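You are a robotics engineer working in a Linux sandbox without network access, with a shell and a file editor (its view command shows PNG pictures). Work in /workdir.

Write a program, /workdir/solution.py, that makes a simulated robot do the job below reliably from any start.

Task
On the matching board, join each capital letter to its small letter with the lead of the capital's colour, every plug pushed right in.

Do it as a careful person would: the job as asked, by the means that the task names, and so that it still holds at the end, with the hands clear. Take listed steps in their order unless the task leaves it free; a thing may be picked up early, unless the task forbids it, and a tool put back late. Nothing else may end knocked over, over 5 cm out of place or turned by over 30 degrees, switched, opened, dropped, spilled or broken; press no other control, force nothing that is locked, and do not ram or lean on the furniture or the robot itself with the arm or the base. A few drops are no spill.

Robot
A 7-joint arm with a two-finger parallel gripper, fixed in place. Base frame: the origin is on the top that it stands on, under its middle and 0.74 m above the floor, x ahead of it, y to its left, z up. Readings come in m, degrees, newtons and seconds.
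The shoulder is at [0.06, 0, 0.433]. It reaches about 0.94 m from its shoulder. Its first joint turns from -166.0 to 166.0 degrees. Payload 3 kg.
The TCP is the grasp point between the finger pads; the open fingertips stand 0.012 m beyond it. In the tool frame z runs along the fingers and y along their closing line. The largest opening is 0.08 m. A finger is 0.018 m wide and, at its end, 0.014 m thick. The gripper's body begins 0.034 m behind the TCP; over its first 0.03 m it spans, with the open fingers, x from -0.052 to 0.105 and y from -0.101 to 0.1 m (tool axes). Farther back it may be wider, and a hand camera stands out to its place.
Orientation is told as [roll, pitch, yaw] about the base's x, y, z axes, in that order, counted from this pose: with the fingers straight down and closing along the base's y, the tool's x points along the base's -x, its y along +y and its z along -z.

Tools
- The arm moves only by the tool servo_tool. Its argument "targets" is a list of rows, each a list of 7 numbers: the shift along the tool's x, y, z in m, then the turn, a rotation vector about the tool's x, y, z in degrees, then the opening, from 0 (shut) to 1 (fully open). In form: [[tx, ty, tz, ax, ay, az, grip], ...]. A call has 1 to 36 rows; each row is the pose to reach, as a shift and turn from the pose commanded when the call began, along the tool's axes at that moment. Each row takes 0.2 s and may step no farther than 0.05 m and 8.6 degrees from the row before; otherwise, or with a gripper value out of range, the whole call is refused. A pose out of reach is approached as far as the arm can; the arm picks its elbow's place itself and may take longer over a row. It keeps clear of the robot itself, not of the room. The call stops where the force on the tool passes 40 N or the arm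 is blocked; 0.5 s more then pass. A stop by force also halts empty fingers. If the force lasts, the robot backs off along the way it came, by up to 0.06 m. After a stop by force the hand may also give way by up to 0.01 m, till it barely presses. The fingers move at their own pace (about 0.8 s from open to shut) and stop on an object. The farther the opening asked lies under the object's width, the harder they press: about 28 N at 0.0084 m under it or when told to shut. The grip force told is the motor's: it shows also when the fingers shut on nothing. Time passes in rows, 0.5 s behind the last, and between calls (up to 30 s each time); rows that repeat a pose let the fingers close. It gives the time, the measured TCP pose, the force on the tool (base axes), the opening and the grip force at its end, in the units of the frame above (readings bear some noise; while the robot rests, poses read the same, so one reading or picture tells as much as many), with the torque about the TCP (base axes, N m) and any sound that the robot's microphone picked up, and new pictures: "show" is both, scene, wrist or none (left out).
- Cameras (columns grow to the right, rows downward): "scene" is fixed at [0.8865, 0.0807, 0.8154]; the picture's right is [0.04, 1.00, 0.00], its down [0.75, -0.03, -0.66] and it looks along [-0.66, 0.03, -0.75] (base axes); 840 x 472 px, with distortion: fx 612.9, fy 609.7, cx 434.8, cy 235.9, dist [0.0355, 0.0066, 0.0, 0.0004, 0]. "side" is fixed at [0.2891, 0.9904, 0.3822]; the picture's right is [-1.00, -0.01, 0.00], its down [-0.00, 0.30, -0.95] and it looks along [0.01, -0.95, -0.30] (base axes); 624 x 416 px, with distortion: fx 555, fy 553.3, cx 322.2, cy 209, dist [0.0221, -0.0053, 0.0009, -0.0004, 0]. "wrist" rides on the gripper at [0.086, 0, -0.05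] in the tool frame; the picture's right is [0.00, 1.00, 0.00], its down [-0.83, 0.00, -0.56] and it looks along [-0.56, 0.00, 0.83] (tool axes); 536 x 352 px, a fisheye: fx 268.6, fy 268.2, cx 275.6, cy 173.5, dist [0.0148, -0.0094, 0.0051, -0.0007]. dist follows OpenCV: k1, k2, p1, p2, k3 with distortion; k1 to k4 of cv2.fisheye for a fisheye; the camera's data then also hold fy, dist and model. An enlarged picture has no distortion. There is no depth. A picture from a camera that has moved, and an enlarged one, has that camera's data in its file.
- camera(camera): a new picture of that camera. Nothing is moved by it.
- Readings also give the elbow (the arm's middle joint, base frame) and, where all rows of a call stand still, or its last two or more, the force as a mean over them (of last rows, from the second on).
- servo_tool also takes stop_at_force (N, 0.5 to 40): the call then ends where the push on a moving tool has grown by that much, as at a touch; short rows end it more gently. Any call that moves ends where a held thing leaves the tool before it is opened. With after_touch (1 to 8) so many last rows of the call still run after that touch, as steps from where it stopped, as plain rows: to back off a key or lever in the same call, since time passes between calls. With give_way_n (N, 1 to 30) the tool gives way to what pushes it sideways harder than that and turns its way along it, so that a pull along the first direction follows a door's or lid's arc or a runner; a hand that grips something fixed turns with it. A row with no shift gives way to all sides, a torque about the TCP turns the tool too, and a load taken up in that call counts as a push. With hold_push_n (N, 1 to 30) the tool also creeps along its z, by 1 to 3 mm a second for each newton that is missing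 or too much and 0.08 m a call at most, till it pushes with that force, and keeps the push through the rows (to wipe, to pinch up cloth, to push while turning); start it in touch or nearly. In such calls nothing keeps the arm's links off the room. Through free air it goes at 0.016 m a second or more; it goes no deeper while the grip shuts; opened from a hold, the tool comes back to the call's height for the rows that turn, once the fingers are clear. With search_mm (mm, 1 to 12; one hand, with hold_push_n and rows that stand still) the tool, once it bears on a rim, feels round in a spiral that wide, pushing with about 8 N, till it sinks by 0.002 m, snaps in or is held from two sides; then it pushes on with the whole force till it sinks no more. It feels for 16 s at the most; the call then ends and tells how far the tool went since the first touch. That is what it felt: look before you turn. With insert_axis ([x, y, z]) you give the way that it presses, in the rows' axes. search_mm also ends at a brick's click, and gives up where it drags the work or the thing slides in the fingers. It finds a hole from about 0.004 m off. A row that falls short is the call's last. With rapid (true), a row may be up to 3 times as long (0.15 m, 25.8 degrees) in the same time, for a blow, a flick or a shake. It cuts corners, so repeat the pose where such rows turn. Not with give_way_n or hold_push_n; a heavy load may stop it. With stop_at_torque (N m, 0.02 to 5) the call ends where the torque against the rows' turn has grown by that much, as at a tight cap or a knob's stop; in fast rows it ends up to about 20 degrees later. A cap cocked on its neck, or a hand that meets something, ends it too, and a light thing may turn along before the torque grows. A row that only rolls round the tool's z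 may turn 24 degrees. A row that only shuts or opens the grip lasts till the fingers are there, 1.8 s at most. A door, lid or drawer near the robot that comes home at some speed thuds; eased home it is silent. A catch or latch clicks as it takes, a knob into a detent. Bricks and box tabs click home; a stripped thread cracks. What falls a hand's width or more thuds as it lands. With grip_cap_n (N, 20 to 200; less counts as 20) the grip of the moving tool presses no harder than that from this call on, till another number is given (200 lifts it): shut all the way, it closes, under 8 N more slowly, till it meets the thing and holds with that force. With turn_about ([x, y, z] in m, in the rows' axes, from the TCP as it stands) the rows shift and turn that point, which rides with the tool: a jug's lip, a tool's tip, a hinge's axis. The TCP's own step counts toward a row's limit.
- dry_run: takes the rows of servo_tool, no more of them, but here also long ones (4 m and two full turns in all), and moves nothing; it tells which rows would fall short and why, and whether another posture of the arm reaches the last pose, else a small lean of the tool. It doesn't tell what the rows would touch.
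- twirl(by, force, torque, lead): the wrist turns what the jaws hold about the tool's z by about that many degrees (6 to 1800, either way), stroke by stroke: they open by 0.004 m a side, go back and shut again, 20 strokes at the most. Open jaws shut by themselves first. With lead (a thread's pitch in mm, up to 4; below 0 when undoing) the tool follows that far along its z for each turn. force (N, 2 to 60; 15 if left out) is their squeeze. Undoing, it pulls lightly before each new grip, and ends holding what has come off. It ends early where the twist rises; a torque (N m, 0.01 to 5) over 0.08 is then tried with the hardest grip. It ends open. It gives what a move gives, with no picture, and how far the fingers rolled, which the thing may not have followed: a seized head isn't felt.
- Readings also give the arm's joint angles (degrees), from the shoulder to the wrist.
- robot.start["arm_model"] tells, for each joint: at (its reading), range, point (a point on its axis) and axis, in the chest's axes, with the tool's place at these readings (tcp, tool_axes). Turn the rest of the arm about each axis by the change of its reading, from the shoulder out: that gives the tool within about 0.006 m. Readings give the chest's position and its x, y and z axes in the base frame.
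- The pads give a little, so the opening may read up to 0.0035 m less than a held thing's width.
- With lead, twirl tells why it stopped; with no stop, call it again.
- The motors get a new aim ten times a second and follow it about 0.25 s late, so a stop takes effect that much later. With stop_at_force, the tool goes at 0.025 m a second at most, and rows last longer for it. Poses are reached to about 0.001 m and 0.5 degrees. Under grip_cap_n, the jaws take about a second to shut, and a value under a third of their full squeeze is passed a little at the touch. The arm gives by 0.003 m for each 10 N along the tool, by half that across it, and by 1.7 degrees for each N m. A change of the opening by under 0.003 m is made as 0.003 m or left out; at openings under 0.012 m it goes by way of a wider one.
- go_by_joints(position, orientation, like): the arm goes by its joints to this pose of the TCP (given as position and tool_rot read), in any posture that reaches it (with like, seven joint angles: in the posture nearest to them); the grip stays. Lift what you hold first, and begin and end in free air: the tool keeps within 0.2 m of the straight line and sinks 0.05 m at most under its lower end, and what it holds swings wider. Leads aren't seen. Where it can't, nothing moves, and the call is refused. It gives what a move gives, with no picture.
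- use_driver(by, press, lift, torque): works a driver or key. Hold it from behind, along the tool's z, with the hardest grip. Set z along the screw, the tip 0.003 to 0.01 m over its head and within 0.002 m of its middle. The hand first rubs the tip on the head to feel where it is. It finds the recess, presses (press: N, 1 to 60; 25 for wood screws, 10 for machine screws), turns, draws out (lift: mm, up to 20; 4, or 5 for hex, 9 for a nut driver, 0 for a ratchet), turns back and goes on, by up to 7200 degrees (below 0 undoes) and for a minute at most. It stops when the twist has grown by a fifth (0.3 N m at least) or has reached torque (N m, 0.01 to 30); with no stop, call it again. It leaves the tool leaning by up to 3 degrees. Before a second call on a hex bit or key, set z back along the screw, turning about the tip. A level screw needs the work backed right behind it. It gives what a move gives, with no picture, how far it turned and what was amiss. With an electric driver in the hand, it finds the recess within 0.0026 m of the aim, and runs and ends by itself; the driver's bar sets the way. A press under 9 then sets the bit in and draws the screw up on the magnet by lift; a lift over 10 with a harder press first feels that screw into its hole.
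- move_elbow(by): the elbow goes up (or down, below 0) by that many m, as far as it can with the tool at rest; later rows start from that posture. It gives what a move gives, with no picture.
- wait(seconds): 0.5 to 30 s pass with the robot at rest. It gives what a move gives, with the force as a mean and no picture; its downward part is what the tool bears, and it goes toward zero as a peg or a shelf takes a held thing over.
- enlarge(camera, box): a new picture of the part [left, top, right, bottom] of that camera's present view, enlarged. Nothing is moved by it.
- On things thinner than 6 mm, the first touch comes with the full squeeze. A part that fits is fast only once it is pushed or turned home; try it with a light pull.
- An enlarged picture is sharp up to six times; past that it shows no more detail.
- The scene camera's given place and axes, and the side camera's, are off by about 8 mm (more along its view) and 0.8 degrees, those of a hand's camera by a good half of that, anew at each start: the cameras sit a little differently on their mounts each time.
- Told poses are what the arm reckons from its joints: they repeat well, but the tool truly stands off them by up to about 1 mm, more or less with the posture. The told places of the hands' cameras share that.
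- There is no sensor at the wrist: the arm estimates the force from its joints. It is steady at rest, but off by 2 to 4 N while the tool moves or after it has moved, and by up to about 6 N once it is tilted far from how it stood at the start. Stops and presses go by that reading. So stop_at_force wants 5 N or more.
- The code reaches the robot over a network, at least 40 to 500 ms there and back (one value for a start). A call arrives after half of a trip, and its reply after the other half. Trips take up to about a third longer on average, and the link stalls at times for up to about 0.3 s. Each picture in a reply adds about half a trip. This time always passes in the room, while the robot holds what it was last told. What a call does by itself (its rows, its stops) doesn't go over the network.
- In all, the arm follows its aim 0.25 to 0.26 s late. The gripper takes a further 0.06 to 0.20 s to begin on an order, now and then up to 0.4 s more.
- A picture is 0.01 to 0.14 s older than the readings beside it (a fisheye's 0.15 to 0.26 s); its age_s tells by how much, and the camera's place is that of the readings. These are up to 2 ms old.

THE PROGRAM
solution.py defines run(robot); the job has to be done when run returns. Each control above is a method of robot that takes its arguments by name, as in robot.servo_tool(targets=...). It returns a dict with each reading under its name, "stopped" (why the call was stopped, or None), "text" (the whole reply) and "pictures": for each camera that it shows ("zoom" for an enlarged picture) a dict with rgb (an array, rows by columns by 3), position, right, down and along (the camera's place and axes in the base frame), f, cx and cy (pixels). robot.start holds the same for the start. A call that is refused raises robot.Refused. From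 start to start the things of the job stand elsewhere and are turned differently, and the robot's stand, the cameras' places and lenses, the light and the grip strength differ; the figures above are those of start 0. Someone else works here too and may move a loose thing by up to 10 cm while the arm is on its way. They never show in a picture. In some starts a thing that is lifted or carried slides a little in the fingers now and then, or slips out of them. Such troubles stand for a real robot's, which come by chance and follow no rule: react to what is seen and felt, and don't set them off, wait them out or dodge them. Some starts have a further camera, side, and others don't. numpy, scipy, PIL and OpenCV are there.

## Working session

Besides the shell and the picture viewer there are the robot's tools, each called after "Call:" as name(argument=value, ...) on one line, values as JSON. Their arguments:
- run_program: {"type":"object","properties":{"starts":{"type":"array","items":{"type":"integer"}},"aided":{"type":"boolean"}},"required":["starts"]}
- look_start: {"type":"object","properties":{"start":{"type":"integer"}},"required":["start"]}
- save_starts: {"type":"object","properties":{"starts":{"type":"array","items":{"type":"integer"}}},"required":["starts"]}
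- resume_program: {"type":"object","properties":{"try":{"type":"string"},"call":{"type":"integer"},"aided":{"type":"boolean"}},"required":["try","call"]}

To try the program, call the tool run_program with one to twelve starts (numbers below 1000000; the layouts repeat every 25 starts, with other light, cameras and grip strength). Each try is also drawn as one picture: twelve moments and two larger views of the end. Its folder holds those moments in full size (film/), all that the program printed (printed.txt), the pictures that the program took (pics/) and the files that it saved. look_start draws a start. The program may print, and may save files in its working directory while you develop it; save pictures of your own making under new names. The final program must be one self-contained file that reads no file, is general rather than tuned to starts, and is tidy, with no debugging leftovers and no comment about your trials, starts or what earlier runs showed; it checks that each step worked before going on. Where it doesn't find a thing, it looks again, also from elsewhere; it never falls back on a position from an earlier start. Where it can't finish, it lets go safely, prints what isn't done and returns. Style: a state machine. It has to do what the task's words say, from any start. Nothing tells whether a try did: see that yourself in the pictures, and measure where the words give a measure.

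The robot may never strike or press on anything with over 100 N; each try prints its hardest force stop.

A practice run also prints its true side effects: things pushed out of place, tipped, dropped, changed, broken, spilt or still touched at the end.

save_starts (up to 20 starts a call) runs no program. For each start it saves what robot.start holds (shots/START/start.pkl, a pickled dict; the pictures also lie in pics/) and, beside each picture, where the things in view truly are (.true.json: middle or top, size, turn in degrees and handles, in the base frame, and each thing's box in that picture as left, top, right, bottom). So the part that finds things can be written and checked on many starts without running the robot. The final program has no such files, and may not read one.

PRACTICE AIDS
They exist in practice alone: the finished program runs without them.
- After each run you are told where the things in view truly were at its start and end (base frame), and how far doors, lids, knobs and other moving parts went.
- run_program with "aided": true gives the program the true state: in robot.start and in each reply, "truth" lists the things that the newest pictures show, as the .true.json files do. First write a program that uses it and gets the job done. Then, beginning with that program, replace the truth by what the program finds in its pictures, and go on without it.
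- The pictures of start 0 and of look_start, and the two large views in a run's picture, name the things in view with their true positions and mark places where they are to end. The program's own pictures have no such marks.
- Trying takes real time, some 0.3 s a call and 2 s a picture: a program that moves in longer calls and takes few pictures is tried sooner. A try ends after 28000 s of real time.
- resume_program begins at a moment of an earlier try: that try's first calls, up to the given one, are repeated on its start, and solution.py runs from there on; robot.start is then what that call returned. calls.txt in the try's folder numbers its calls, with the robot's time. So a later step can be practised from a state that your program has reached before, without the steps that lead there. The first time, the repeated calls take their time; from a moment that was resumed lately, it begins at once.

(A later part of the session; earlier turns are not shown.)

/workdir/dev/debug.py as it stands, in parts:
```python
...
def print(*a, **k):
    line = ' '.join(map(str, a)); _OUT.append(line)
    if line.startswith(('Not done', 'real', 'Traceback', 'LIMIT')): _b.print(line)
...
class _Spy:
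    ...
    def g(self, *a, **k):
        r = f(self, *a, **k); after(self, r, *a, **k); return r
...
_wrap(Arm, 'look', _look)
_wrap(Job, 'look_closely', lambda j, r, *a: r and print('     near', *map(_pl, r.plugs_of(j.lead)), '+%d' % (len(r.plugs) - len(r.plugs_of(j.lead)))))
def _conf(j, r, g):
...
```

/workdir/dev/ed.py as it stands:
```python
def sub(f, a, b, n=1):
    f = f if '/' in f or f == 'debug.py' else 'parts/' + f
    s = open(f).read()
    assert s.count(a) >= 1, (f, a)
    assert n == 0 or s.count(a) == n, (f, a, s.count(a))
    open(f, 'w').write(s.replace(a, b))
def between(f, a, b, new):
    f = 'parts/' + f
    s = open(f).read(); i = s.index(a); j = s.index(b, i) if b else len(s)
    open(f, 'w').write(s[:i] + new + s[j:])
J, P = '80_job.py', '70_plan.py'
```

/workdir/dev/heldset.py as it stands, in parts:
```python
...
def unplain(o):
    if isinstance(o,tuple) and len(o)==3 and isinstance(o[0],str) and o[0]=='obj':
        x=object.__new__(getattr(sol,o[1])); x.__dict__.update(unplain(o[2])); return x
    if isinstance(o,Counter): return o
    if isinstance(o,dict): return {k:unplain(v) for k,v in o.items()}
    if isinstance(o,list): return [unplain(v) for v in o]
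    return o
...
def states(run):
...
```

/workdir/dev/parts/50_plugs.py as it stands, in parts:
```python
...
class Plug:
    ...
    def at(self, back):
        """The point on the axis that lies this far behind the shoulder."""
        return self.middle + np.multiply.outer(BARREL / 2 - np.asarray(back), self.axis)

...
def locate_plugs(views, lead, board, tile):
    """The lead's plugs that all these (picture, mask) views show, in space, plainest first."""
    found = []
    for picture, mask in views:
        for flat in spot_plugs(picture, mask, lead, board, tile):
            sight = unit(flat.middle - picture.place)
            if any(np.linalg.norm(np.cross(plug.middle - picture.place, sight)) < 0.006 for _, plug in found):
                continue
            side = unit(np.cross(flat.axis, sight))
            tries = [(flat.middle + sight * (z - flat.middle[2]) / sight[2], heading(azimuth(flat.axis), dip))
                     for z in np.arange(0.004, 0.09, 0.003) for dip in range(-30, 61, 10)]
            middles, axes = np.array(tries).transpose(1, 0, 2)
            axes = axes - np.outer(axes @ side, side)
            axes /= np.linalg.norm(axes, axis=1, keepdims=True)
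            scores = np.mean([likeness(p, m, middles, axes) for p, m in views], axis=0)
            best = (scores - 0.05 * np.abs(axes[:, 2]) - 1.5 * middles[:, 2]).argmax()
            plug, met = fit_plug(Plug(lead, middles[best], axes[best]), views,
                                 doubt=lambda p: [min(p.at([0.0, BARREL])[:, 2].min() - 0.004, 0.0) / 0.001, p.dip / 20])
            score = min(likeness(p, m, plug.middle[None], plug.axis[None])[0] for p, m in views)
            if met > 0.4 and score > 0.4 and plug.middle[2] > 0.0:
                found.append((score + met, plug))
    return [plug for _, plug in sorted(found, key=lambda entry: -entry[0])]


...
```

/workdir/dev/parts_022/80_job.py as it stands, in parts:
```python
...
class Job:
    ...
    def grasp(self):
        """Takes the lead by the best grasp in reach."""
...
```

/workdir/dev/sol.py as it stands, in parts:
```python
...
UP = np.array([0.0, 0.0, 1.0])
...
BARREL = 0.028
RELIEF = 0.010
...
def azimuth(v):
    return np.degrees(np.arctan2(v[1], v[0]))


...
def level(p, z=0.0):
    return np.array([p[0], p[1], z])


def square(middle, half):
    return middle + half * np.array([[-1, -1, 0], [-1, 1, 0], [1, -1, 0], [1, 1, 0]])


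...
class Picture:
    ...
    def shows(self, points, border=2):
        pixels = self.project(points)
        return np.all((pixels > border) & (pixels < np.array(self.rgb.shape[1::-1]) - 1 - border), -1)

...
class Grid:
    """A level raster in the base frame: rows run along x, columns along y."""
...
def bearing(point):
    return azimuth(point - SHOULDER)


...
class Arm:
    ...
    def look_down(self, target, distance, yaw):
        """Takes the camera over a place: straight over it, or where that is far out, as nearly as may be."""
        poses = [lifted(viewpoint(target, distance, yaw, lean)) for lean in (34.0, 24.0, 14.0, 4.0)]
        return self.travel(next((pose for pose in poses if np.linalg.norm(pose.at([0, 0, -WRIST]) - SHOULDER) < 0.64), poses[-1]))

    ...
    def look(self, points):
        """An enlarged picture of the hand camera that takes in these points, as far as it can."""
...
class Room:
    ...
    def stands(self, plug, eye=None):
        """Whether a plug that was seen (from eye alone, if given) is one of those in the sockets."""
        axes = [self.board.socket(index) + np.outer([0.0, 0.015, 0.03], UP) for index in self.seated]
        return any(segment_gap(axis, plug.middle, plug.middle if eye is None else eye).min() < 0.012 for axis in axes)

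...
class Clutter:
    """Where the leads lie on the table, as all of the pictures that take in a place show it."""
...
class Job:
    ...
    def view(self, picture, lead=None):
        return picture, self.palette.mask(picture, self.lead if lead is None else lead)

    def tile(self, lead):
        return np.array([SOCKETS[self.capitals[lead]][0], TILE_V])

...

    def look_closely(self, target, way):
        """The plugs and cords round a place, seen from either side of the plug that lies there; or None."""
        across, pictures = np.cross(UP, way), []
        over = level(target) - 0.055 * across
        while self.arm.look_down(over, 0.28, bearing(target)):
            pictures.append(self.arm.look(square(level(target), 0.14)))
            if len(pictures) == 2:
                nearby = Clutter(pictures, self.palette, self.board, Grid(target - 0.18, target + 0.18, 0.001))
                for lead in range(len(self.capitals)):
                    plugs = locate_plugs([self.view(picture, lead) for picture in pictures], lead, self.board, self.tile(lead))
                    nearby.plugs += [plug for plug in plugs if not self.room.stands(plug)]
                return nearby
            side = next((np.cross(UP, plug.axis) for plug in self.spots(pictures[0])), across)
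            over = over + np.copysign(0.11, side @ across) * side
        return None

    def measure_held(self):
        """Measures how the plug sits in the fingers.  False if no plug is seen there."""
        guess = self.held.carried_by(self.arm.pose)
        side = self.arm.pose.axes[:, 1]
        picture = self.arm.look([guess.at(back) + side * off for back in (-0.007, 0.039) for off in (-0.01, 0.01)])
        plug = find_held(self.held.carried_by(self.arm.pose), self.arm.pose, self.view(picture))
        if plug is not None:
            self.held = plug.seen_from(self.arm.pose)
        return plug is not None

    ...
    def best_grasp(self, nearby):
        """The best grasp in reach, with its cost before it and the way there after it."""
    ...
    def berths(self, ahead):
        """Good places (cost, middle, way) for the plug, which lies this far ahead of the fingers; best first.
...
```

View /workdir/v/a.jpg

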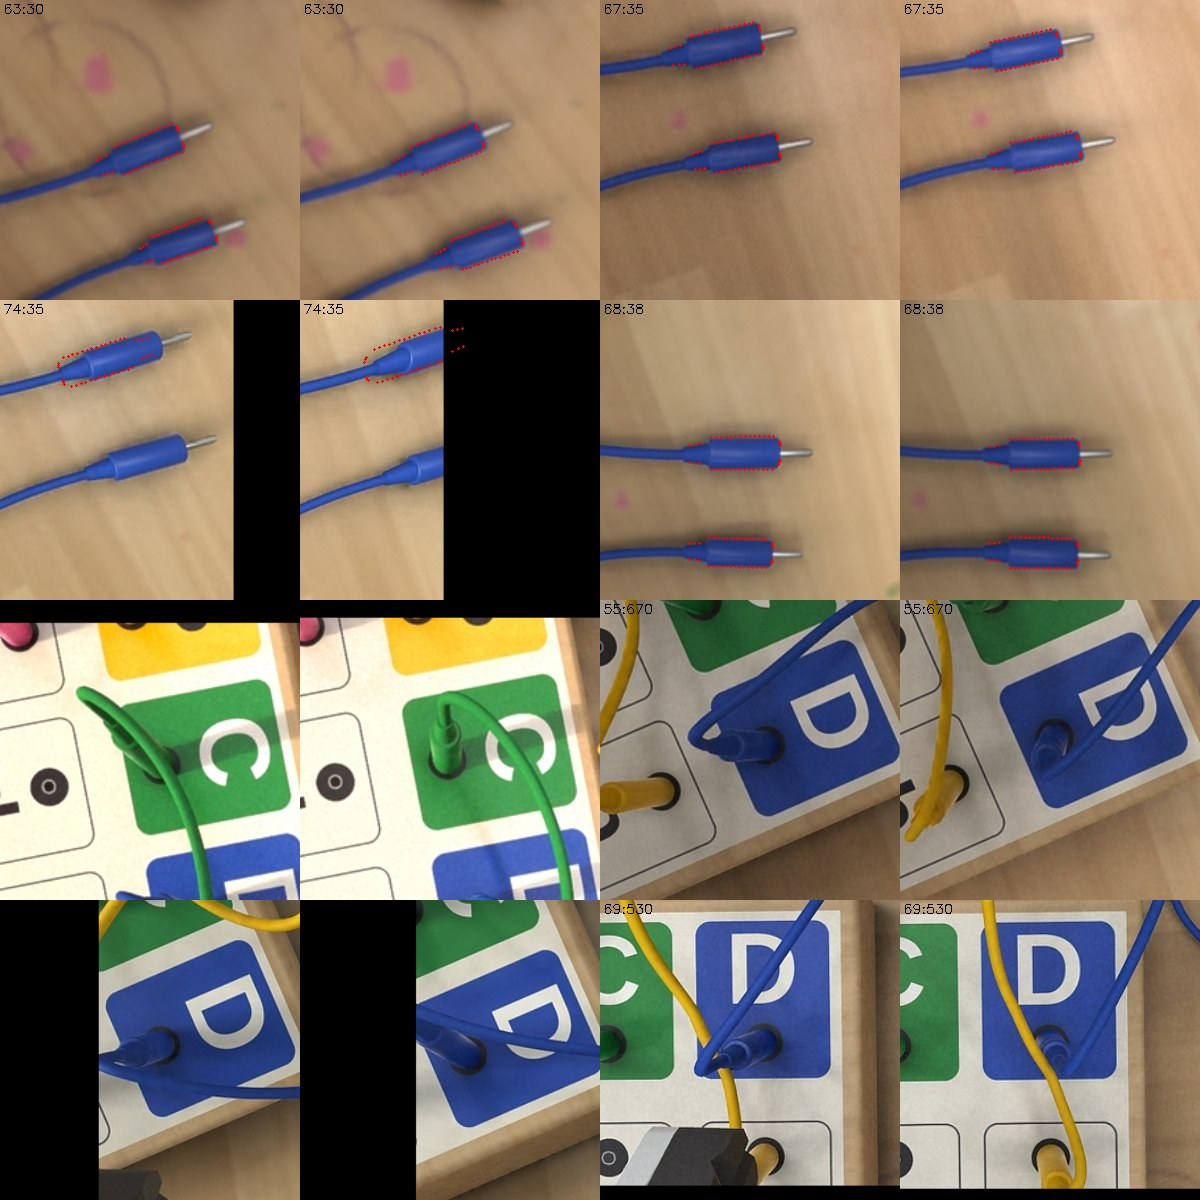

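```bash
cd /workdir/dev; python3 - <<'EOF'
from ed import *
between(J, '    def look_closely', '    def measure_held', '''    def look_closely(self, target, way, aimed=False):
        """The plugs and cords round a place, seen from either side of the plug that lies there; or None."""
        pictures = []
        for side in (-0.055, 0.055):
            if not self.arm.look_down(level(target) + side * np.cross(UP, way), 0.28, bearing(target)):
                return None
            pictures.append(self.arm.look(square(level(target), 0.14)))
            spots = [] if aimed or side > 0 else self.spots(pictures[0])
            if spots and not any(np.linalg.norm(plug.middle - target) < 0.06 and abs(plug.axis @ way) > 0.8 for plug in spots):
                return self.look_closely(spots[0].at(BARREL), spots[0].axis, aimed=True)
        nearby = Clutter(pictures, self.palette, self.board, Grid(target - 0.18, target + 0.18, 0.001))
        for lead in range(len(self.capitals)):
            plugs = locate_plugs([self.view(picture, lead) for picture in pictures], lead, self.board, self.tile(lead))
            nearby.plugs += [plug for plug in plugs if not self.room.stands(plug)]
        return nearby

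''')
sub('50_plugs.py', "            if met > 0.4 and score > 0.4 and plug.middle[2] > 0.0:\n", """            whole = all(p.shows(plug.at([-RELIEF, BARREL + RELIEF])).all() for p, _ in views)
            if whole and met > 0.4 and score > 0.4 and plug.middle[2] > 0.0:
""")
sub('debug.py', "lambda j, r, *a: r and print('     near',", "lambda j, r, *a, **k: r and not k and print('     near',")
EOF
cat > t44.py <<'EOF'
# offline: time and result of best_grasp / berths on logged states
from heldset import *
import sys
for run in sys.argv[1:]:
    for e,j,rest in states(run):
        if e['state']=='approach':
            t=time.time(); c,g,p=j.best_grasp(j.nearby)
            old=next((x for x in rest if x['who']=='state'),None); og=unplain(pickle.loads(old['job']))['grasp'] if old else None
            if og is None or og.cost>2.5 or c>2.5: print(run[9:],e['n'],'ABCDcadb'[j.socket],'new %.1f'%c,g and 'lean %.0f cord %s slack %.2f'%(np.degrees(np.arcsin(g.pose.axes[2,0])),g.by_cord,g.slack),'old',og and '%.1f'%og.cost,'t%.1f'%(time.time()-t))
        if e['state']=='relay':
            t=time.time(); b=j.berths(0.05 if j.grasp.by_cord else 0.005)
            print(run[9:],e['n'],'   berths',len(b),b and ('%.1f'%b[0][0],b[0][1][:2],'az%.0f'%azimuth(b[0][2])),'from',j.grasp.plug.middle[:2],'anchor',j.anchor,'t%.1f'%(time.time()-t))
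EOF
python3 t44.py 028_start53 028_start63 028_start67 028_start68 028_start55 2>&1 | cut -c1-170; ./mk.sh lim.py
```

```text
53 161 A new 6.7 lean -30 cord False slack 0.29 old 6.5 t0.2
53 182    berths 901 ('0.3', array([ 0.355, -0.065]), 'az-100') from [ 0.2196 -0.0871] anchor None t0.5
53 203 A new 0.0 lean 50 cord False slack 0.29 old 3.7 t0.2
53 225 B new 6.2 lean 35 cord False slack 0.29 old 6.1 t0.5
53 247    berths 850 ('0.1', array([0.32 , 0.005]), 'az60') from [ 0.3214 -0.0666] anchor None t0.5
53 353    berths 797 ('0.0', array([ 0.39 , -0.135]), 'az20') from [ 0.3834 -0.1373] anchor None t0.5
53 437 b new 5.8 lean -30 cord False slack 0.29 old 5.8 t0.3
53 458    berths 381 ('1.2', array([ 0.3006, -0.0656]), 'az-72') from [0.1241 0.408 ] anchor [0.2173 0.1906 0.0787] t0.4
53 482 b new 2.1 lean 38 cord False slack 0.29 old 3.9 t0.3
53 503    berths 381 ('1.2', array([0.0174, 0.3707]), 'az138') from [0.0725 0.3859] anchor [0.2176 0.1905 0.0788] t0.3
53 584 c new 0.0 lean 50 cord False slack 0.29 old 4.3 t0.2
53 604    berths 402 ('0.0', array([0.0505, 0.4555]), 'az132') from [0.0661 0.4301] anchor [0.2307 0.2553 0.0786] t0.4
53 830    berths 378 ('0.6', array([0.0605, 0.4079]), 'az126') from [0.0429 0.3559] anchor [0.2188 0.19   0.078 ] t0.4
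53 853 b new 6.0 lean -30 cord False slack 0.29 old 6.2 t0.2
53 874    berths 378 ('0.7', array([0.0605, 0.4077]), 'az126') from [0.0043 0.3122] anchor [0.2188 0.1898 0.078 ] t0.4
53 898 b new 1.9 lean 44 cord False slack 0.29 old None t0.1
63 46 D new 0.0 lean 50 cord False slack 0.29 old 3.8 t0.3
63 68    berths 857 ('0.2', array([0.28 , 0.465]), 'az-20') from [0.3469 0.416 ] anchor None t0.3
63 215 B new 6.6 lean 35 cord False slack 0.29 old 6.6 t0.2
63 237    berths 778 ('0.2', array([0.315, 0.01 ]), 'az100') from [ 0.2356 -0.064 ] anchor None t0.4
63 327 A new 4.2 lean -30 cord False slack 0.29 old 4.2 t0.4
63 351    berths 736 ('0.1', array([ 0.28 , -0.235]), 'az0') from [ 0.2496 -0.1981] anchor None t0.5
63 434    berths 628 ('0.0', array([0.42 , 0.045]), 'az80') from [0.4164 0.0444] anchor None t0.4
63 584    berths 330 ('0.7', array([ 0.3942, -0.1321]), 'az-72') from [0.3056 0.3186] anchor [0.311  0.124  0.0776] t0.3
63 605 a new 4.1 lean -15 cord False slack 0.29 old 3.9 t0.2
63 626    berths 330 ('0.2', array([ 0.3946, -0.1322]), 'az-72') from [0.3791 0.013 ] anchor [0.3114 0.1239 0.0771] t0.3
63 758 a new 1.4 lean 38 cord False slack 0.29 old 3.7 t0.1
63 781    berths 330 ('0.2', array([ 0.3667, -0.1395]), 'az-78') from [ 0.3331 -0.014 ] anchor [0.3107 0.1239 0.078 ] t0.3
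63 800 a new 1.4 lean 38 cord False slack 0.29 old 3.7 t0.1
63 820    berths 330 ('0.2', array([ 0.3943, -0.1325]), 'az-72') from [ 0.3713 -0.0083] anchor [0.3111 0.1236 0.078 ] t0.3
63 841 a new 1.4 lean 38 cord False slack 0.29 old 4.9 t0.2
63 861    berths 330 ('0.2', array([ 0.3941, -0.1322]), 'az-72') from [ 0.3728 -0.0128] anchor [0.3109 0.1239 0.078 ] t0.3
67 150 A new 7.1 lean 35 cord False slack 0.29 old 7.1 t0.2
67 172    berths 968 ('0.3', array([ 0.315, -0.205]), 'az20') from [ 0.228  -0.0654] anchor None t0.5
67 318    berths 898 ('0.1', array([ 0.315, -0.17 ]), 'az20') from [ 0.2891 -0.1374] anchor None t0.5
67 375    berths 831 ('0.0', array([ 0.245, -0.31 ]), 'az0') from [ 0.2459 -0.3132] anchor None t0.5
67 462 b new 1.9 lean 38 cord False slack 0.29 old 3.7 t0.2
67 485    berths 390 ('0.3', array([ 0.3043, -0.0983]), 'az-84') from [ 0.3051 -0.0343] anchor [0.2761 0.1695 0.078 ] t0.4
67 504 a new 4.2 lean -30 cord False slack 0.29 old 4.2 t0.2
67 525    berths 330 ('0.2', array([ 0.4139, -0.1359]), 'az-66') from [0.3953 0.0052] anchor [0.3044 0.1101 0.0778] t0.2
67 596 a new 10.7 lean 0 cord True slack 0.18 old 9.7 t0.3
67 614    berths 243 ('0.7', array([ 0.3432, -0.072 ]), 'az-78') from [0.2456 0.0133] anchor [0.3045 0.11   0.0778] t0.2
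67 638 c new 0.4 lean 50 cord False slack 0.29 old 3.7 t0.2
67 658    berths 408 ('0.9', array([ 0.3056, -0.0333]), 'az-90') from [0.077  0.3858] anchor [0.3056 0.2361 0.0972] t0.4
67 862 a new inf None old 0.1 t0.1
67 871 a new inf None old 0.1 t0.1
67 880 a new inf None old 0.1 t0.1
68 274    berths 1203 ('0.1', array([0.32 , 0.005]), 'az120') from [ 0.2876 -0.018 ] anchor None t0.7
55 37 D new 4.3 lean 0 cord False slack 0.29 old 3.8 t0.4
55 57    berths 1206 ('0.1', array([0.245, 0.48 ]), 'az-20') from [0.2394 0.4479] anchor None t0.5
55 143 A new 1.5 lean 50 cord False slack 0.29 old 6.5 t0.3
55 163    berths 976 ('0.3', array([ 0.28 , -0.255]), 'az0') from [ 0.2034 -0.1463] anchor None t0.5
55 316 B new 6.3 lean 35 cord False slack 0.29 old 6.3 t0.3
55 338    berths 981 ('0.1', array([ 0.28, -0.22]), 'az0') from [ 0.2375 -0.1749] anchor None t0.7
55 431 b new 4.2 lean -30 cord False slack 0.29 old 4.2 t0.1
55 451    berths 378 ('0.4', array([ 0.3774, -0.0684]), 'az-60') from [ 0.2738 -0.049 ] anchor [0.2427 0.1648 0.078 ] t0.3
55 470 a new 1.2 lean 44 cord False slack 0.29 old 4.2 t0.3
55 490    berths 306 ('0.1', array([ 0.3583, -0.1471]), 'az-66') from [ 0.3833 -0.0816] anchor [0.2488 0.099  0.0785] t0.3
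55 511 b new 4.2 lean -30 cord False slack 0.29 old 4.2 t0.1
55 531    berths 378 ('0.4', array([ 0.3523, -0.0813]), 'az-66') from [ 0.3634 -0.0111] anchor [0.2428 0.1647 0.0781] t0.3
```

Call:
run_program(starts=[53,63,67,68,55,69,57,58,60,70,72,73], aided=true)

```text
start 53: the program ran to its end; ended at 1572 s after 811 calls; force stops 0; side effects: none; picture: runs/029_start53/film.png
truly, at the start (base frame, m): pink lead middle [0.172, 0.017, 0.003]; pink plug middle [0.219, -0.088, 0.006], turned 14.0 degrees; pink plug middle [0.181, -0.101, 0.006], turned 14.0 degrees; yellow lead middle [0.253, -0.098, 0.007]; yellow plug middle [0.317, -0.194, 0.006], turned 23.0 degrees; yellow plug middle [0.28, -0.21, 0.006], turned 23.0 degrees; green lead middle [0.348, -0.088, 0.004]; green plug middle [0.428, -0.172, 0.006], turned 32.0 degrees; green plug middle [0.393, -0.194, 0.007], turned 30.0 degrees; blue lead middle [0.347, 0.44, 0.004]; blue plug middle [0.236, 0.472, 0.006], turned -118.0 degrees; blue plug middle [0.255, 0.509, 0.007], turned -120.0 degrees; matching board middle [0.247, 0.219, 0.021], turned 78.0 degrees
truly, at the end (base frame, m): pink lead middle [0.295, 0.092, 0.066]; pink plug middle [0.311, 0.175, 0.052], turned 1.0 degrees; pink plug middle [0.265, 0.108, 0.052], turned 159.0 degrees; yellow lead middle [0.259, 0.28, 0.099]; yellow plug middle [0.263, 0.174, 0.052], turned -34.0 degrees; yellow plug middle [0.309, 0.307, 0.052], turned -75.0 degrees; green lead middle [0.224, 0.173, 0.075]; green plug middle [0.262, 0.24, 0.052], turned 141.0 degrees; green plug middle [0.313, 0.109, 0.052], turned 67.0 degrees; blue lead middle [0.223, 0.293, 0.102]; blue plug middle [0.261, 0.306, 0.052], turned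 129.0 degrees; blue plug middle [0.31, 0.241, 0.052], turned 109.0 degrees; matching board middle [0.285, 0.207, 0.02], turned 91.0 degrees
real 2781 t1571 home [0, 1, 2, 3, 4, 5, 6, 7] seek3:2 seek0:2 seek1:2 seek7:2 seek5:2

start 63: the program ran to its end; ended at 1585 s after 874 calls; force stops 0; side effects: none; picture: runs/029_start63/film.png
truly, at the start (base frame, m): pink lead middle [0.189, -0.1, 0.003]; pink plug middle [0.251, -0.199, 0.006], turned 20.0 degrees; pink plug middle [0.212, -0.213, 0.007], turned 17.0 degrees; yellow lead middle [0.21, 0.046, 0.004]; yellow plug middle [0.237, -0.066, 0.006], turned 1.0 degrees; yellow plug middle [0.181, -0.07, 0.006], turned -10.0 degrees; green lead middle [0.331, -0.085, 0.004]; green plug middle [0.4, -0.179, 0.006], turned 25.0 degrees; green plug middle [0.362, -0.196, 0.007], turned 22.0 degrees; blue lead middle [0.462, 0.411, 0.004]; blue plug middle [0.346, 0.417, 0.006], turned -105.0 degrees; blue plug middle [0.356, 0.457, 0.007], turned -107.0 degrees; matching board middle [0.285, 0.221, 0.02], turned 118.0 degrees
truly, at the end (base frame, m): pink lead middle [0.224, 0.187, 0.084]; pink plug middle [0.29, 0.222, 0.052], turned -75.0 degrees; pink plug middle [0.28, 0.142, 0.052], turned 155.0 degrees; yellow lead middle [0.189, 0.259, 0.103]; yellow plug middle [0.248, 0.2, 0.052], turned 134.0 degrees; yellow plug middle [0.228, 0.338, 0.052], turned -174.0 degrees; green lead middle [0.247, 0.19, 0.109]; green plug middle [0.322, 0.164, 0.052], turned 50.0 degrees; green plug middle [0.217, 0.257, 0.052], turned 142.0 degrees; blue lead middle [0.162, 0.299, 0.116]; blue plug middle [0.185, 0.315, 0.052], turned 152.0 degrees; blue plug middle [0.259, 0.28, 0.052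], turned 139.0 degrees; matching board middle [0.252, 0.239, 0.02], turned 118.0 degrees
real 2388 t1585 home [0, 1, 2, 3, 4, 5, 6, 7] seek2:2 seek1:2 seek0:3 seek4:4

start 67: the program ran to its end; ended at 1420 s after 714 calls; force stops 0; side effects: none; picture: runs/029_start67/film.png
truly, at the start (base frame, m): pink lead middle [0.234, 0.05, 0.004]; pink plug middle [0.228, -0.066, 0.006], turned -4.0 degrees; pink plug middle [0.189, -0.057, 0.006], turned -14.0 degrees; yellow lead middle [0.284, -0.024, 0.005]; yellow plug middle [0.29, -0.14, 0.006], turned -8.0 degrees; yellow plug middle [0.25, -0.136, 0.006], turned 174.0 degrees; green lead middle [0.405, -0.028, 0.004]; green plug middle [0.413, -0.144, 0.006], turned -8.0 degrees; green plug middle [0.372, -0.139, 0.007], turned -10.0 degrees; blue lead middle [0.325, 0.443, 0.004]; blue plug middle [0.209, 0.436, 0.006], turned -98.0 degrees; blue plug middle [0.215, 0.477, 0.007], turned -101.0 degrees; matching board middle [0.282, 0.207, 0.021], turned 114.0 degrees
truly, at the end (base frame, m): pink lead middle [0.305, 0.095, 0.073]; pink plug middle [0.32, 0.188, 0.052], turned 95.0 degrees; pink plug middle [0.301, 0.108, 0.052], turned -135.0 degrees; yellow lead middle [0.222, 0.228, 0.111]; yellow plug middle [0.276, 0.17, 0.052], turned 168.0 degrees; yellow plug middle [0.269, 0.31, 0.052], turned 171.0 degrees; green lead middle [0.298, 0.226, 0.083]; green plug middle [0.25, 0.23, 0.053], turned 153.0 degrees; green plug middle [0.346, 0.127, 0.052], turned 5.0 degrees; blue lead middle [0.237, 0.328, 0.095]; blue plug middle [0.295, 0.249, 0.052], turned -94.0 degrees; blue plug middle [0.225, 0.291, 0.054], turned 155.0 degrees; matching board middle [0.283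, 0.208, 0.02], turned 113.0 degrees
real 2033 t1420 home [0, 1, 2, 3, 4, 5, 6, 7] seek0:3 seek1:2

start 68: the program ran to its end; ended at 1200 s after 627 calls; force stops 0; side effects: none; picture: runs/029_start68/film.png
truly, at the start (base frame, m): pink lead middle [0.255, 0.09, 0.005]; pink plug middle [0.306, -0.017, 0.006], turned 71.0 degrees; pink plug middle [0.254, -0.027, 0.006], turned 10.0 degrees; yellow lead middle [0.3, -0.041, 0.004]; yellow plug middle [0.264, -0.151, 0.006], turned -26.0 degrees; yellow plug middle [0.228, -0.133, 0.006], turned -26.0 degrees; green lead middle [0.379, -0.047, 0.004]; green plug middle [0.37, -0.163, 0.006], turned -16.0 degrees; green plug middle [0.33, -0.151, 0.007], turned -19.0 degrees; blue lead middle [0.347, 0.488, 0.004]; blue plug middle [0.232, 0.506, 0.006], turned -110.0 degrees; blue plug middle [0.247, 0.545, 0.007], turned -113.0 degrees; matching board middle [0.303, 0.27, 0.021], turned 64.0 degrees
truly, at the end (base frame, m): pink lead middle [0.264, 0.155, 0.09]; pink plug middle [0.24, 0.19, 0.052], turned -163.0 degrees; pink plug middle [0.312, 0.229, 0.052], turned 143.0 degrees; yellow lead middle [0.317, 0.347, 0.076]; yellow plug middle [0.269, 0.249, 0.052], turned 133.0 degrees; yellow plug middle [0.37, 0.347, 0.052], turned 131.0 degrees; green lead middle [0.321, 0.246, 0.089]; green plug middle [0.283, 0.169, 0.052], turned 24.0 degrees; green plug middle [0.298, 0.309, 0.052], turned 99.0 degrees; blue lead middle [0.268, 0.345, 0.094]; blue plug middle [0.341, 0.288, 0.052], turned -140.0 degrees; blue plug middle [0.326, 0.368, 0.052], turned 100.0 degrees; matching board middle [0.303, 0.27, 0.02], turned 64.0 degrees
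real 1817 t1200 home [0, 1, 2, 3, 4, 5, 6, 7] seek2:2 seek0:2 seek4:2

start 55: the program ran to its end; ended at 1535 s after 787 calls; force stops 0; side effects: none; picture: runs/029_start55/film.png
truly, at the start (base frame, m): pink lead middle [0.25, -0.042, 0.004]; pink plug middle [0.203, -0.148, 0.006], turned -36.0 degrees; pink plug middle [0.17, -0.125, 0.006], turned -36.0 degrees; yellow lead middle [0.246, -0.051, 0.006]; yellow plug middle [0.286, -0.159, 0.006], turned 10.0 degrees; yellow plug middle [0.246, -0.166, 0.006], turned 10.0 degrees; green lead middle [0.466, -0.068, 0.004]; green plug middle [0.454, -0.184, 0.006], turned -17.0 degrees; green plug middle [0.415, -0.171, 0.007], turned -20.0 degrees; blue lead middle [0.327, 0.375, 0.003]; blue plug middle [0.216, 0.413, 0.006], turned -121.0 degrees; blue plug middle [0.238, 0.449, 0.007], turned -123.0 degrees; matching board middle [0.243, 0.209, 0.021], turned 104.0 degrees
truly, at the end (base frame, m): pink lead middle [0.237, 0.305, 0.096]; pink plug middle [0.295, 0.303, 0.053], turned -147.0 degrees; pink plug middle [0.277, 0.383, 0.052], turned 93.0 degrees; yellow lead middle [0.25, 0.371, 0.088]; yellow plug middle [0.178, 0.469, 0.052], turned 44.0 degrees; yellow plug middle [0.246, 0.346, 0.052], turned -145.0 degrees; green lead middle [0.165, 0.308, 0.076]; green plug middle [0.229, 0.242, 0.009], turned 47.0 degrees; green plug middle [0.196, 0.39, 0.053], turned 175.0 degrees; blue lead middle [0.173, 0.483, 0.072]; blue plug middle [0.227, 0.426, 0.052], turned -139.0 degrees; blue plug middle [0.146, 0.433, 0.052], turned -179.0 degrees; matching board middle [0.235, 0.385, 0.02], turned 139.0 degrees
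LIMIT
real 2436 t1534 home [0, 1, 2, 3, 5, 6, 7] seek3:2 seek1:2 seek7:2 regain7:5 seek4:6 seek5:2 seek6:2

start 69: the program ran to its end; ended at 1463 s after 672 calls; force stops 0; side effects: none; picture: runs/029_start69/film.png
truly, at the start (base frame, m): pink lead middle [0.182, -0.435, 0.004]; pink plug middle [0.243, -0.534, 0.006], turned 20.0 degrees; pink plug middle [0.204, -0.548, 0.007], turned 18.0 degrees; yellow lead middle [0.3, -0.433, 0.004]; yellow plug middle [0.329, -0.545, 0.006], turned 3.0 degrees; yellow plug middle [0.288, -0.547, 0.007], turned 0.0 degrees; green lead middle [0.449, -0.357, 0.004]; green plug middle [0.409, -0.466, 0.006], turned -32.0 degrees; green plug middle [0.374, -0.444, 0.007], turned -34.0 degrees; blue lead middle [0.306, 0.062, 0.004]; blue plug middle [0.196, 0.023, 0.006], turned -82.0 degrees; blue plug middle [0.19, 0.064, 0.007], turned -85.0 degrees; matching board middle [0.267, -0.16, 0.02], turned 86.0 degrees
truly, at the end (base frame, m): pink lead middle [0.222, -0.18, 0.091]; pink plug middle [0.292, -0.194, 0.052], turned -171.0 degrees; pink plug middle [0.239, -0.257, 0.052], turned 120.0 degrees; yellow lead middle [0.224, -0.107, 0.078]; yellow plug middle [0.243, -0.191, 0.052], turned 121.0 degrees; yellow plug middle [0.3, -0.063, 0.052], turned 119.0 degrees; green lead middle [0.219, -0.194, 0.085]; green plug middle [0.248, -0.126, 0.052], turned -171.0 degrees; green plug middle [0.287, -0.26, 0.052], turned -81.0 degrees; blue lead middle [0.305, -0.035, 0.101]; blue plug middle [0.296, -0.129, 0.052], turned -117.0 degrees; blue plug middle [0.252, -0.06, 0.052], turned 125.0 degrees; matching board middle [0.268, -0.16, 0.02], turned 86.0 degrees
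real 2162 t1463 home [0, 1, 2, 3, 4, 5, 6, 7] seek2:2 seek4:2

start 57: the program ran to its end; ended at 1254 s after 683 calls; force stops 0; side effects: lead green is still touched; picture: runs/029_start57/film.png
truly, at the start (base frame, m): pink lead middle [0.183, -0.016, 0.004]; pink plug middle [0.211, -0.129, 0.006], turned 2.0 degrees; pink plug middle [0.17, -0.131, 0.007], turned 0.0 degrees; yellow lead middle [0.27, -0.101, 0.004]; yellow plug middle [0.292, -0.216, 0.006], turned -1.0 degrees; yellow plug middle [0.251, -0.215, 0.007], turned -3.0 degrees; green lead middle [0.339, -0.039, 0.004]; green plug middle [0.411, -0.131, 0.006], turned 26.0 degrees; green plug middle [0.374, -0.149, 0.007], turned 24.0 degrees; blue lead middle [0.353, 0.524, 0.004]; blue plug middle [0.251, 0.469, 0.006], turned -73.0 degrees; blue plug middle [0.239, 0.508, 0.007], turned -76.0 degrees
truly, at the end (base frame, m): pink lead middle [0.238, 0.126, 0.066]; pink plug middle [0.272, 0.205, 0.052], turned -38.0 degrees; pink plug middle [0.214, 0.148, 0.052], turned 110.0 degrees; yellow lead middle [0.245, 0.313, 0.09]; yellow plug middle [0.225, 0.214, 0.052], turned 113.0 degrees; yellow plug middle [0.295, 0.335, 0.052], turned 88.0 degrees; green lead middle [0.183, 0.217, 0.101]; green plug middle [0.236, 0.278, 0.052], turned 130.0 degrees; green plug middle [0.261, 0.14, 0.052], turned 90.0 degrees; blue lead middle [0.206, 0.33, 0.081]; blue plug middle [0.248, 0.343, 0.054], turned 124.0 degrees; blue plug middle [0.284, 0.27, 0.052], turned 97.0 degrees; matching board middle [0.252, 0.242, 0.02], turned 80.0 degrees
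real 2286 t1254 home [0, 1, 2, 3, 4, 5, 6, 7] seek0:2 pull4:2

start 58: the program ran to its end; ended at 1093 s after 513 calls; force stops 1, the hardest at 40 N; side effects: none; picture: runs/029_start58/film.png
truly, at the start (base frame, m): pink lead middle [0.236, -0.435, 0.004]; pink plug middle [0.289, -0.539, 0.006], turned 16.0 degrees; pink plug middle [0.249, -0.55, 0.007], turned 13.0 degrees; yellow lead middle [0.348, -0.433, 0.004]; yellow plug middle [0.378, -0.546, 0.006], turned 3.0 degrees; yellow plug middle [0.337, -0.548, 0.007], turned 1.0 degrees; green lead middle [0.445, -0.327, 0.009]; green plug middle [0.51, -0.422, 0.006], turned 25.0 degrees; green plug middle [0.474, -0.439, 0.006], turned 25.0 degrees; blue lead middle [0.45, 0.082, 0.004]; blue plug middle [0.335, 0.065, 0.006], turned -93.0 degrees; blue plug middle [0.338, 0.106, 0.007], turned -96.0 degrees
truly, at the end (base frame, m): pink lead middle [0.257, -0.222, 0.089]; pink plug middle [0.305, -0.258, 0.052], turned 141.0 degrees; pink plug middle [0.334, -0.182, 0.052], turned 100.0 degrees; yellow lead middle [0.241, -0.125, 0.083]; yellow plug middle [0.288, -0.195, 0.052], turned 146.0 degrees; yellow plug middle [0.299, -0.055, 0.052], turned 126.0 degrees; green lead middle [0.255, -0.221, 0.084]; green plug middle [0.27, -0.131, 0.052], turned -176.0 degrees; green plug middle [0.352, -0.246, 0.052], turned 122.0 degrees; blue lead middle [0.227, -0.125, 0.102]; blue plug middle [0.317, -0.119, 0.052], turned -99.0 degrees; blue plug middle [0.253, -0.068, 0.052], turned 141.0 degrees; matching board middle [0.3, -0.157, 0.02], turned 105.0 degrees
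real 1469 t1093 home [0, 1, 2, 3, 4, 5, 6, 7]

start 60: the program ran to its end; ended at 236 s after 146 calls; force stops 0; side effects: none; picture: runs/029_start60/film.png
truly, at the start (base frame, m): pink lead middle [0.219, -0.341, 0.003]; pink plug middle [0.211, -0.457, 0.006], turned -15.0 degrees; pink plug middle [0.172, -0.448, 0.006], turned -15.0 degrees; yellow lead middle [0.321, -0.509, 0.004]; yellow plug middle [0.275, -0.615, 0.006], turned -38.0 degrees; yellow plug middle [0.241, -0.592, 0.006], turned -35.0 degrees; green lead middle [0.38, -0.433, 0.004]; green plug middle [0.445, -0.53, 0.006], turned 22.0 degrees; green plug middle [0.408, -0.546, 0.006], turned 23.0 degrees; blue lead middle [0.387, -0.027, 0.004]; blue plug middle [0.276, 0.01, 0.006], turned -120.0 degrees; blue plug middle [0.297, 0.046, 0.007], turned -123.0 degrees; matching board middle [0.292, -0.212, 0.021], turned 86.0 degrees
truly, at the end (base frame, m): pink lead middle [0.219, -0.341, 0.003]; pink plug middle [0.211, -0.457, 0.006], turned -15.0 degrees; pink plug middle [0.172, -0.448, 0.006], turned -15.0 degrees; yellow lead middle [0.321, -0.509, 0.004]; yellow plug middle [0.275, -0.615, 0.006], turned -38.0 degrees; yellow plug middle [0.241, -0.592, 0.006], turned -35.0 degrees; green lead middle [0.38, -0.433, 0.004]; green plug middle [0.445, -0.53, 0.006], turned 22.0 degrees; green plug middle [0.408, -0.546, 0.006], turned 23.0 degrees; blue lead middle [0.387, -0.027, 0.004]; blue plug middle [0.276, 0.01, 0.006], turned -120.0 degrees; blue plug middle [0.297, 0.046, 0.007], turned -123.0 degrees; matching board middle [0.292, -0.212, 0.021], turned 86.0 degrees
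Not done: the matching board was not found.
real 164 t236 home []

start 70: the program ran to its end; ended at 1760 s after 976 calls; force stops 0; side effects: none; picture: runs/029_start70/film.png
truly, at the start (base frame, m): pink lead middle [0.235, 0.066, 0.004]; pink plug middle [0.22, -0.049, 0.006], turned -17.0 degrees; pink plug middle [0.182, -0.038, 0.006], turned -20.0 degrees; yellow lead middle [0.308, -0.012, 0.003]; yellow plug middle [0.321, -0.127, 0.006], turned -5.0 degrees; yellow plug middle [0.28, -0.123, 0.007], turned -8.0 degrees; green lead middle [0.374, -0.026, 0.005]; green plug middle [0.397, -0.14, 0.006], turned 0.0 degrees; green plug middle [0.357, -0.14, 0.006], turned -1.0 degrees; blue lead middle [0.31, 0.454, 0.003]; blue plug middle [0.194, 0.458, 0.006], turned -104.0 degrees; blue plug middle [0.204, 0.499, 0.006], turned -107.0 degrees; matching board middle [0.255, 0.267, 0.021], turned 104.0 degrees
truly, at the end (base frame, m): pink lead middle [0.322, 0.304, 0.075]; pink plug middle [0.313, 0.394, 0.052], turned -67.0 degrees; pink plug middle [0.288, 0.316, 0.052], turned 13.0 degrees; yellow lead middle [0.283, 0.49, 0.096]; yellow plug middle [0.271, 0.519, 0.052], turned -7.0 degrees; yellow plug middle [0.267, 0.379, 0.052], turned 149.0 degrees; green lead middle [0.306, 0.41, 0.098]; green plug middle [0.333, 0.331, 0.052], turned 80.0 degrees; green plug middle [0.246, 0.441, 0.052], turned 148.0 degrees; blue lead middle [0.2, 0.452, 0.092]; blue plug middle [0.226, 0.504, 0.052], turned 139.0 degrees; blue plug middle [0.292, 0.456, 0.052], turned 154.0 degrees; matching board middle [0.278, 0.417, 0.02], turned 108.0 degrees
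real 2698 t1760 home [0, 1, 2, 3, 4, 5, 6, 7] seek3:2 seek2:2 seek0:3 seek7:4 seek4:2 seek6:5

start 72: the program ran to its end; ended at 159 s after 96 calls; force stops 0; side effects: none; picture: runs/029_start72/film.png
truly, at the start (base frame, m): pink lead middle [0.158, -0.452, 0.004]; pink plug middle [0.247, -0.528, 0.006], turned 34.0 degrees; pink plug middle [0.212, -0.554, 0.006], turned 35.0 degrees; yellow lead middle [0.248, -0.503, 0.004]; yellow plug middle [0.288, -0.611, 0.006], turned 12.0 degrees; yellow plug middle [0.249, -0.62, 0.006], turned 12.0 degrees; green lead middle [0.337, -0.477, 0.004]; green plug middle [0.363, -0.59, 0.006], turned 2.0 degrees; green plug middle [0.322, -0.591, 0.007], turned -1.0 degrees; blue lead middle [0.344, 0.124, 0.004]; blue plug middle [0.243, 0.066, 0.006], turned -71.0 degrees; blue plug middle [0.23, 0.105, 0.007], turned -74.0 degrees
truly, at the end (base frame, m): pink lead middle [0.158, -0.452, 0.004]; pink plug middle [0.247, -0.528, 0.006], turned 34.0 degrees; pink plug middle [0.212, -0.554, 0.006], turned 35.0 degrees; yellow lead middle [0.248, -0.503, 0.004]; yellow plug middle [0.288, -0.611, 0.006], turned 12.0 degrees; yellow plug middle [0.249, -0.62, 0.006], turned 12.0 degrees; green lead middle [0.337, -0.477, 0.004]; green plug middle [0.363, -0.59, 0.006], turned 2.0 degrees; green plug middle [0.322, -0.591, 0.007], turned -1.0 degrees; blue lead middle [0.344, 0.124, 0.004]; blue plug middle [0.243, 0.066, 0.006], turned -71.0 degrees; blue plug middle [0.23, 0.105, 0.007], turned -74.0 degrees; matching board middle [0.298, -0.187, 0.02], turned 76.0 degrees
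Not done: the matching board was not found.
real 110 t159 home []

start 73: the program ran to its end; ended at 1391 s after 739 calls; force stops 0; side effects: none; picture: runs/029_start73/film.png
truly, at the start (base frame, m): pink lead middle [0.243, -0.039, 0.004]; pink plug middle [0.24, -0.153, 0.006], turned -8.0 degrees; pink plug middle [0.2, -0.148, 0.008], turned -15.0 degrees; yellow lead middle [0.268, -0.054, 0.005]; yellow plug middle [0.323, -0.157, 0.006], turned 17.0 degrees; yellow plug middle [0.284, -0.169, 0.006], turned 16.0 degrees; green lead middle [0.419, 0.003, 0.004]; green plug middle [0.439, -0.112, 0.006], turned -1.0 degrees; green plug middle [0.398, -0.111, 0.007], turned -4.0 degrees; blue lead middle [0.348, 0.531, 0.004]; blue plug middle [0.237, 0.496, 0.006], turned -84.0 degrees; blue plug middle [0.233, 0.537, 0.007], turned -87.0 degrees; matching board middle [0.25, 0.263, 0.02], turned 82.0 degrees
truly, at the end (base frame, m): pink lead middle [0.282, 0.195, 0.075]; pink plug middle [0.258, 0.16, 0.052], turned 147.0 degrees; pink plug middle [0.304, 0.228, 0.054], turned -73.0 degrees; yellow lead middle [0.221, 0.289, 0.096]; yellow plug middle [0.256, 0.226, 0.052], turned -23.0 degrees; yellow plug middle [0.298, 0.359, 0.052], turned 95.0 degrees; green lead middle [0.216, 0.222, 0.108]; green plug middle [0.253, 0.292, 0.052], turned 135.0 degrees; green plug middle [0.306, 0.161, 0.053], turned 95.0 degrees; blue lead middle [0.213, 0.334, 0.106]; blue plug middle [0.25, 0.357, 0.052], turned 130.0 degrees; blue plug middle [0.301, 0.293, 0.052], turned 8.0 degrees; matching board middle [0.276, 0.259, 0.02], turned 92.0 degrees
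real 1927 t1391 home [0, 1, 2, 3, 4, 5, 6, 7] seek3:2 seek1:2
```

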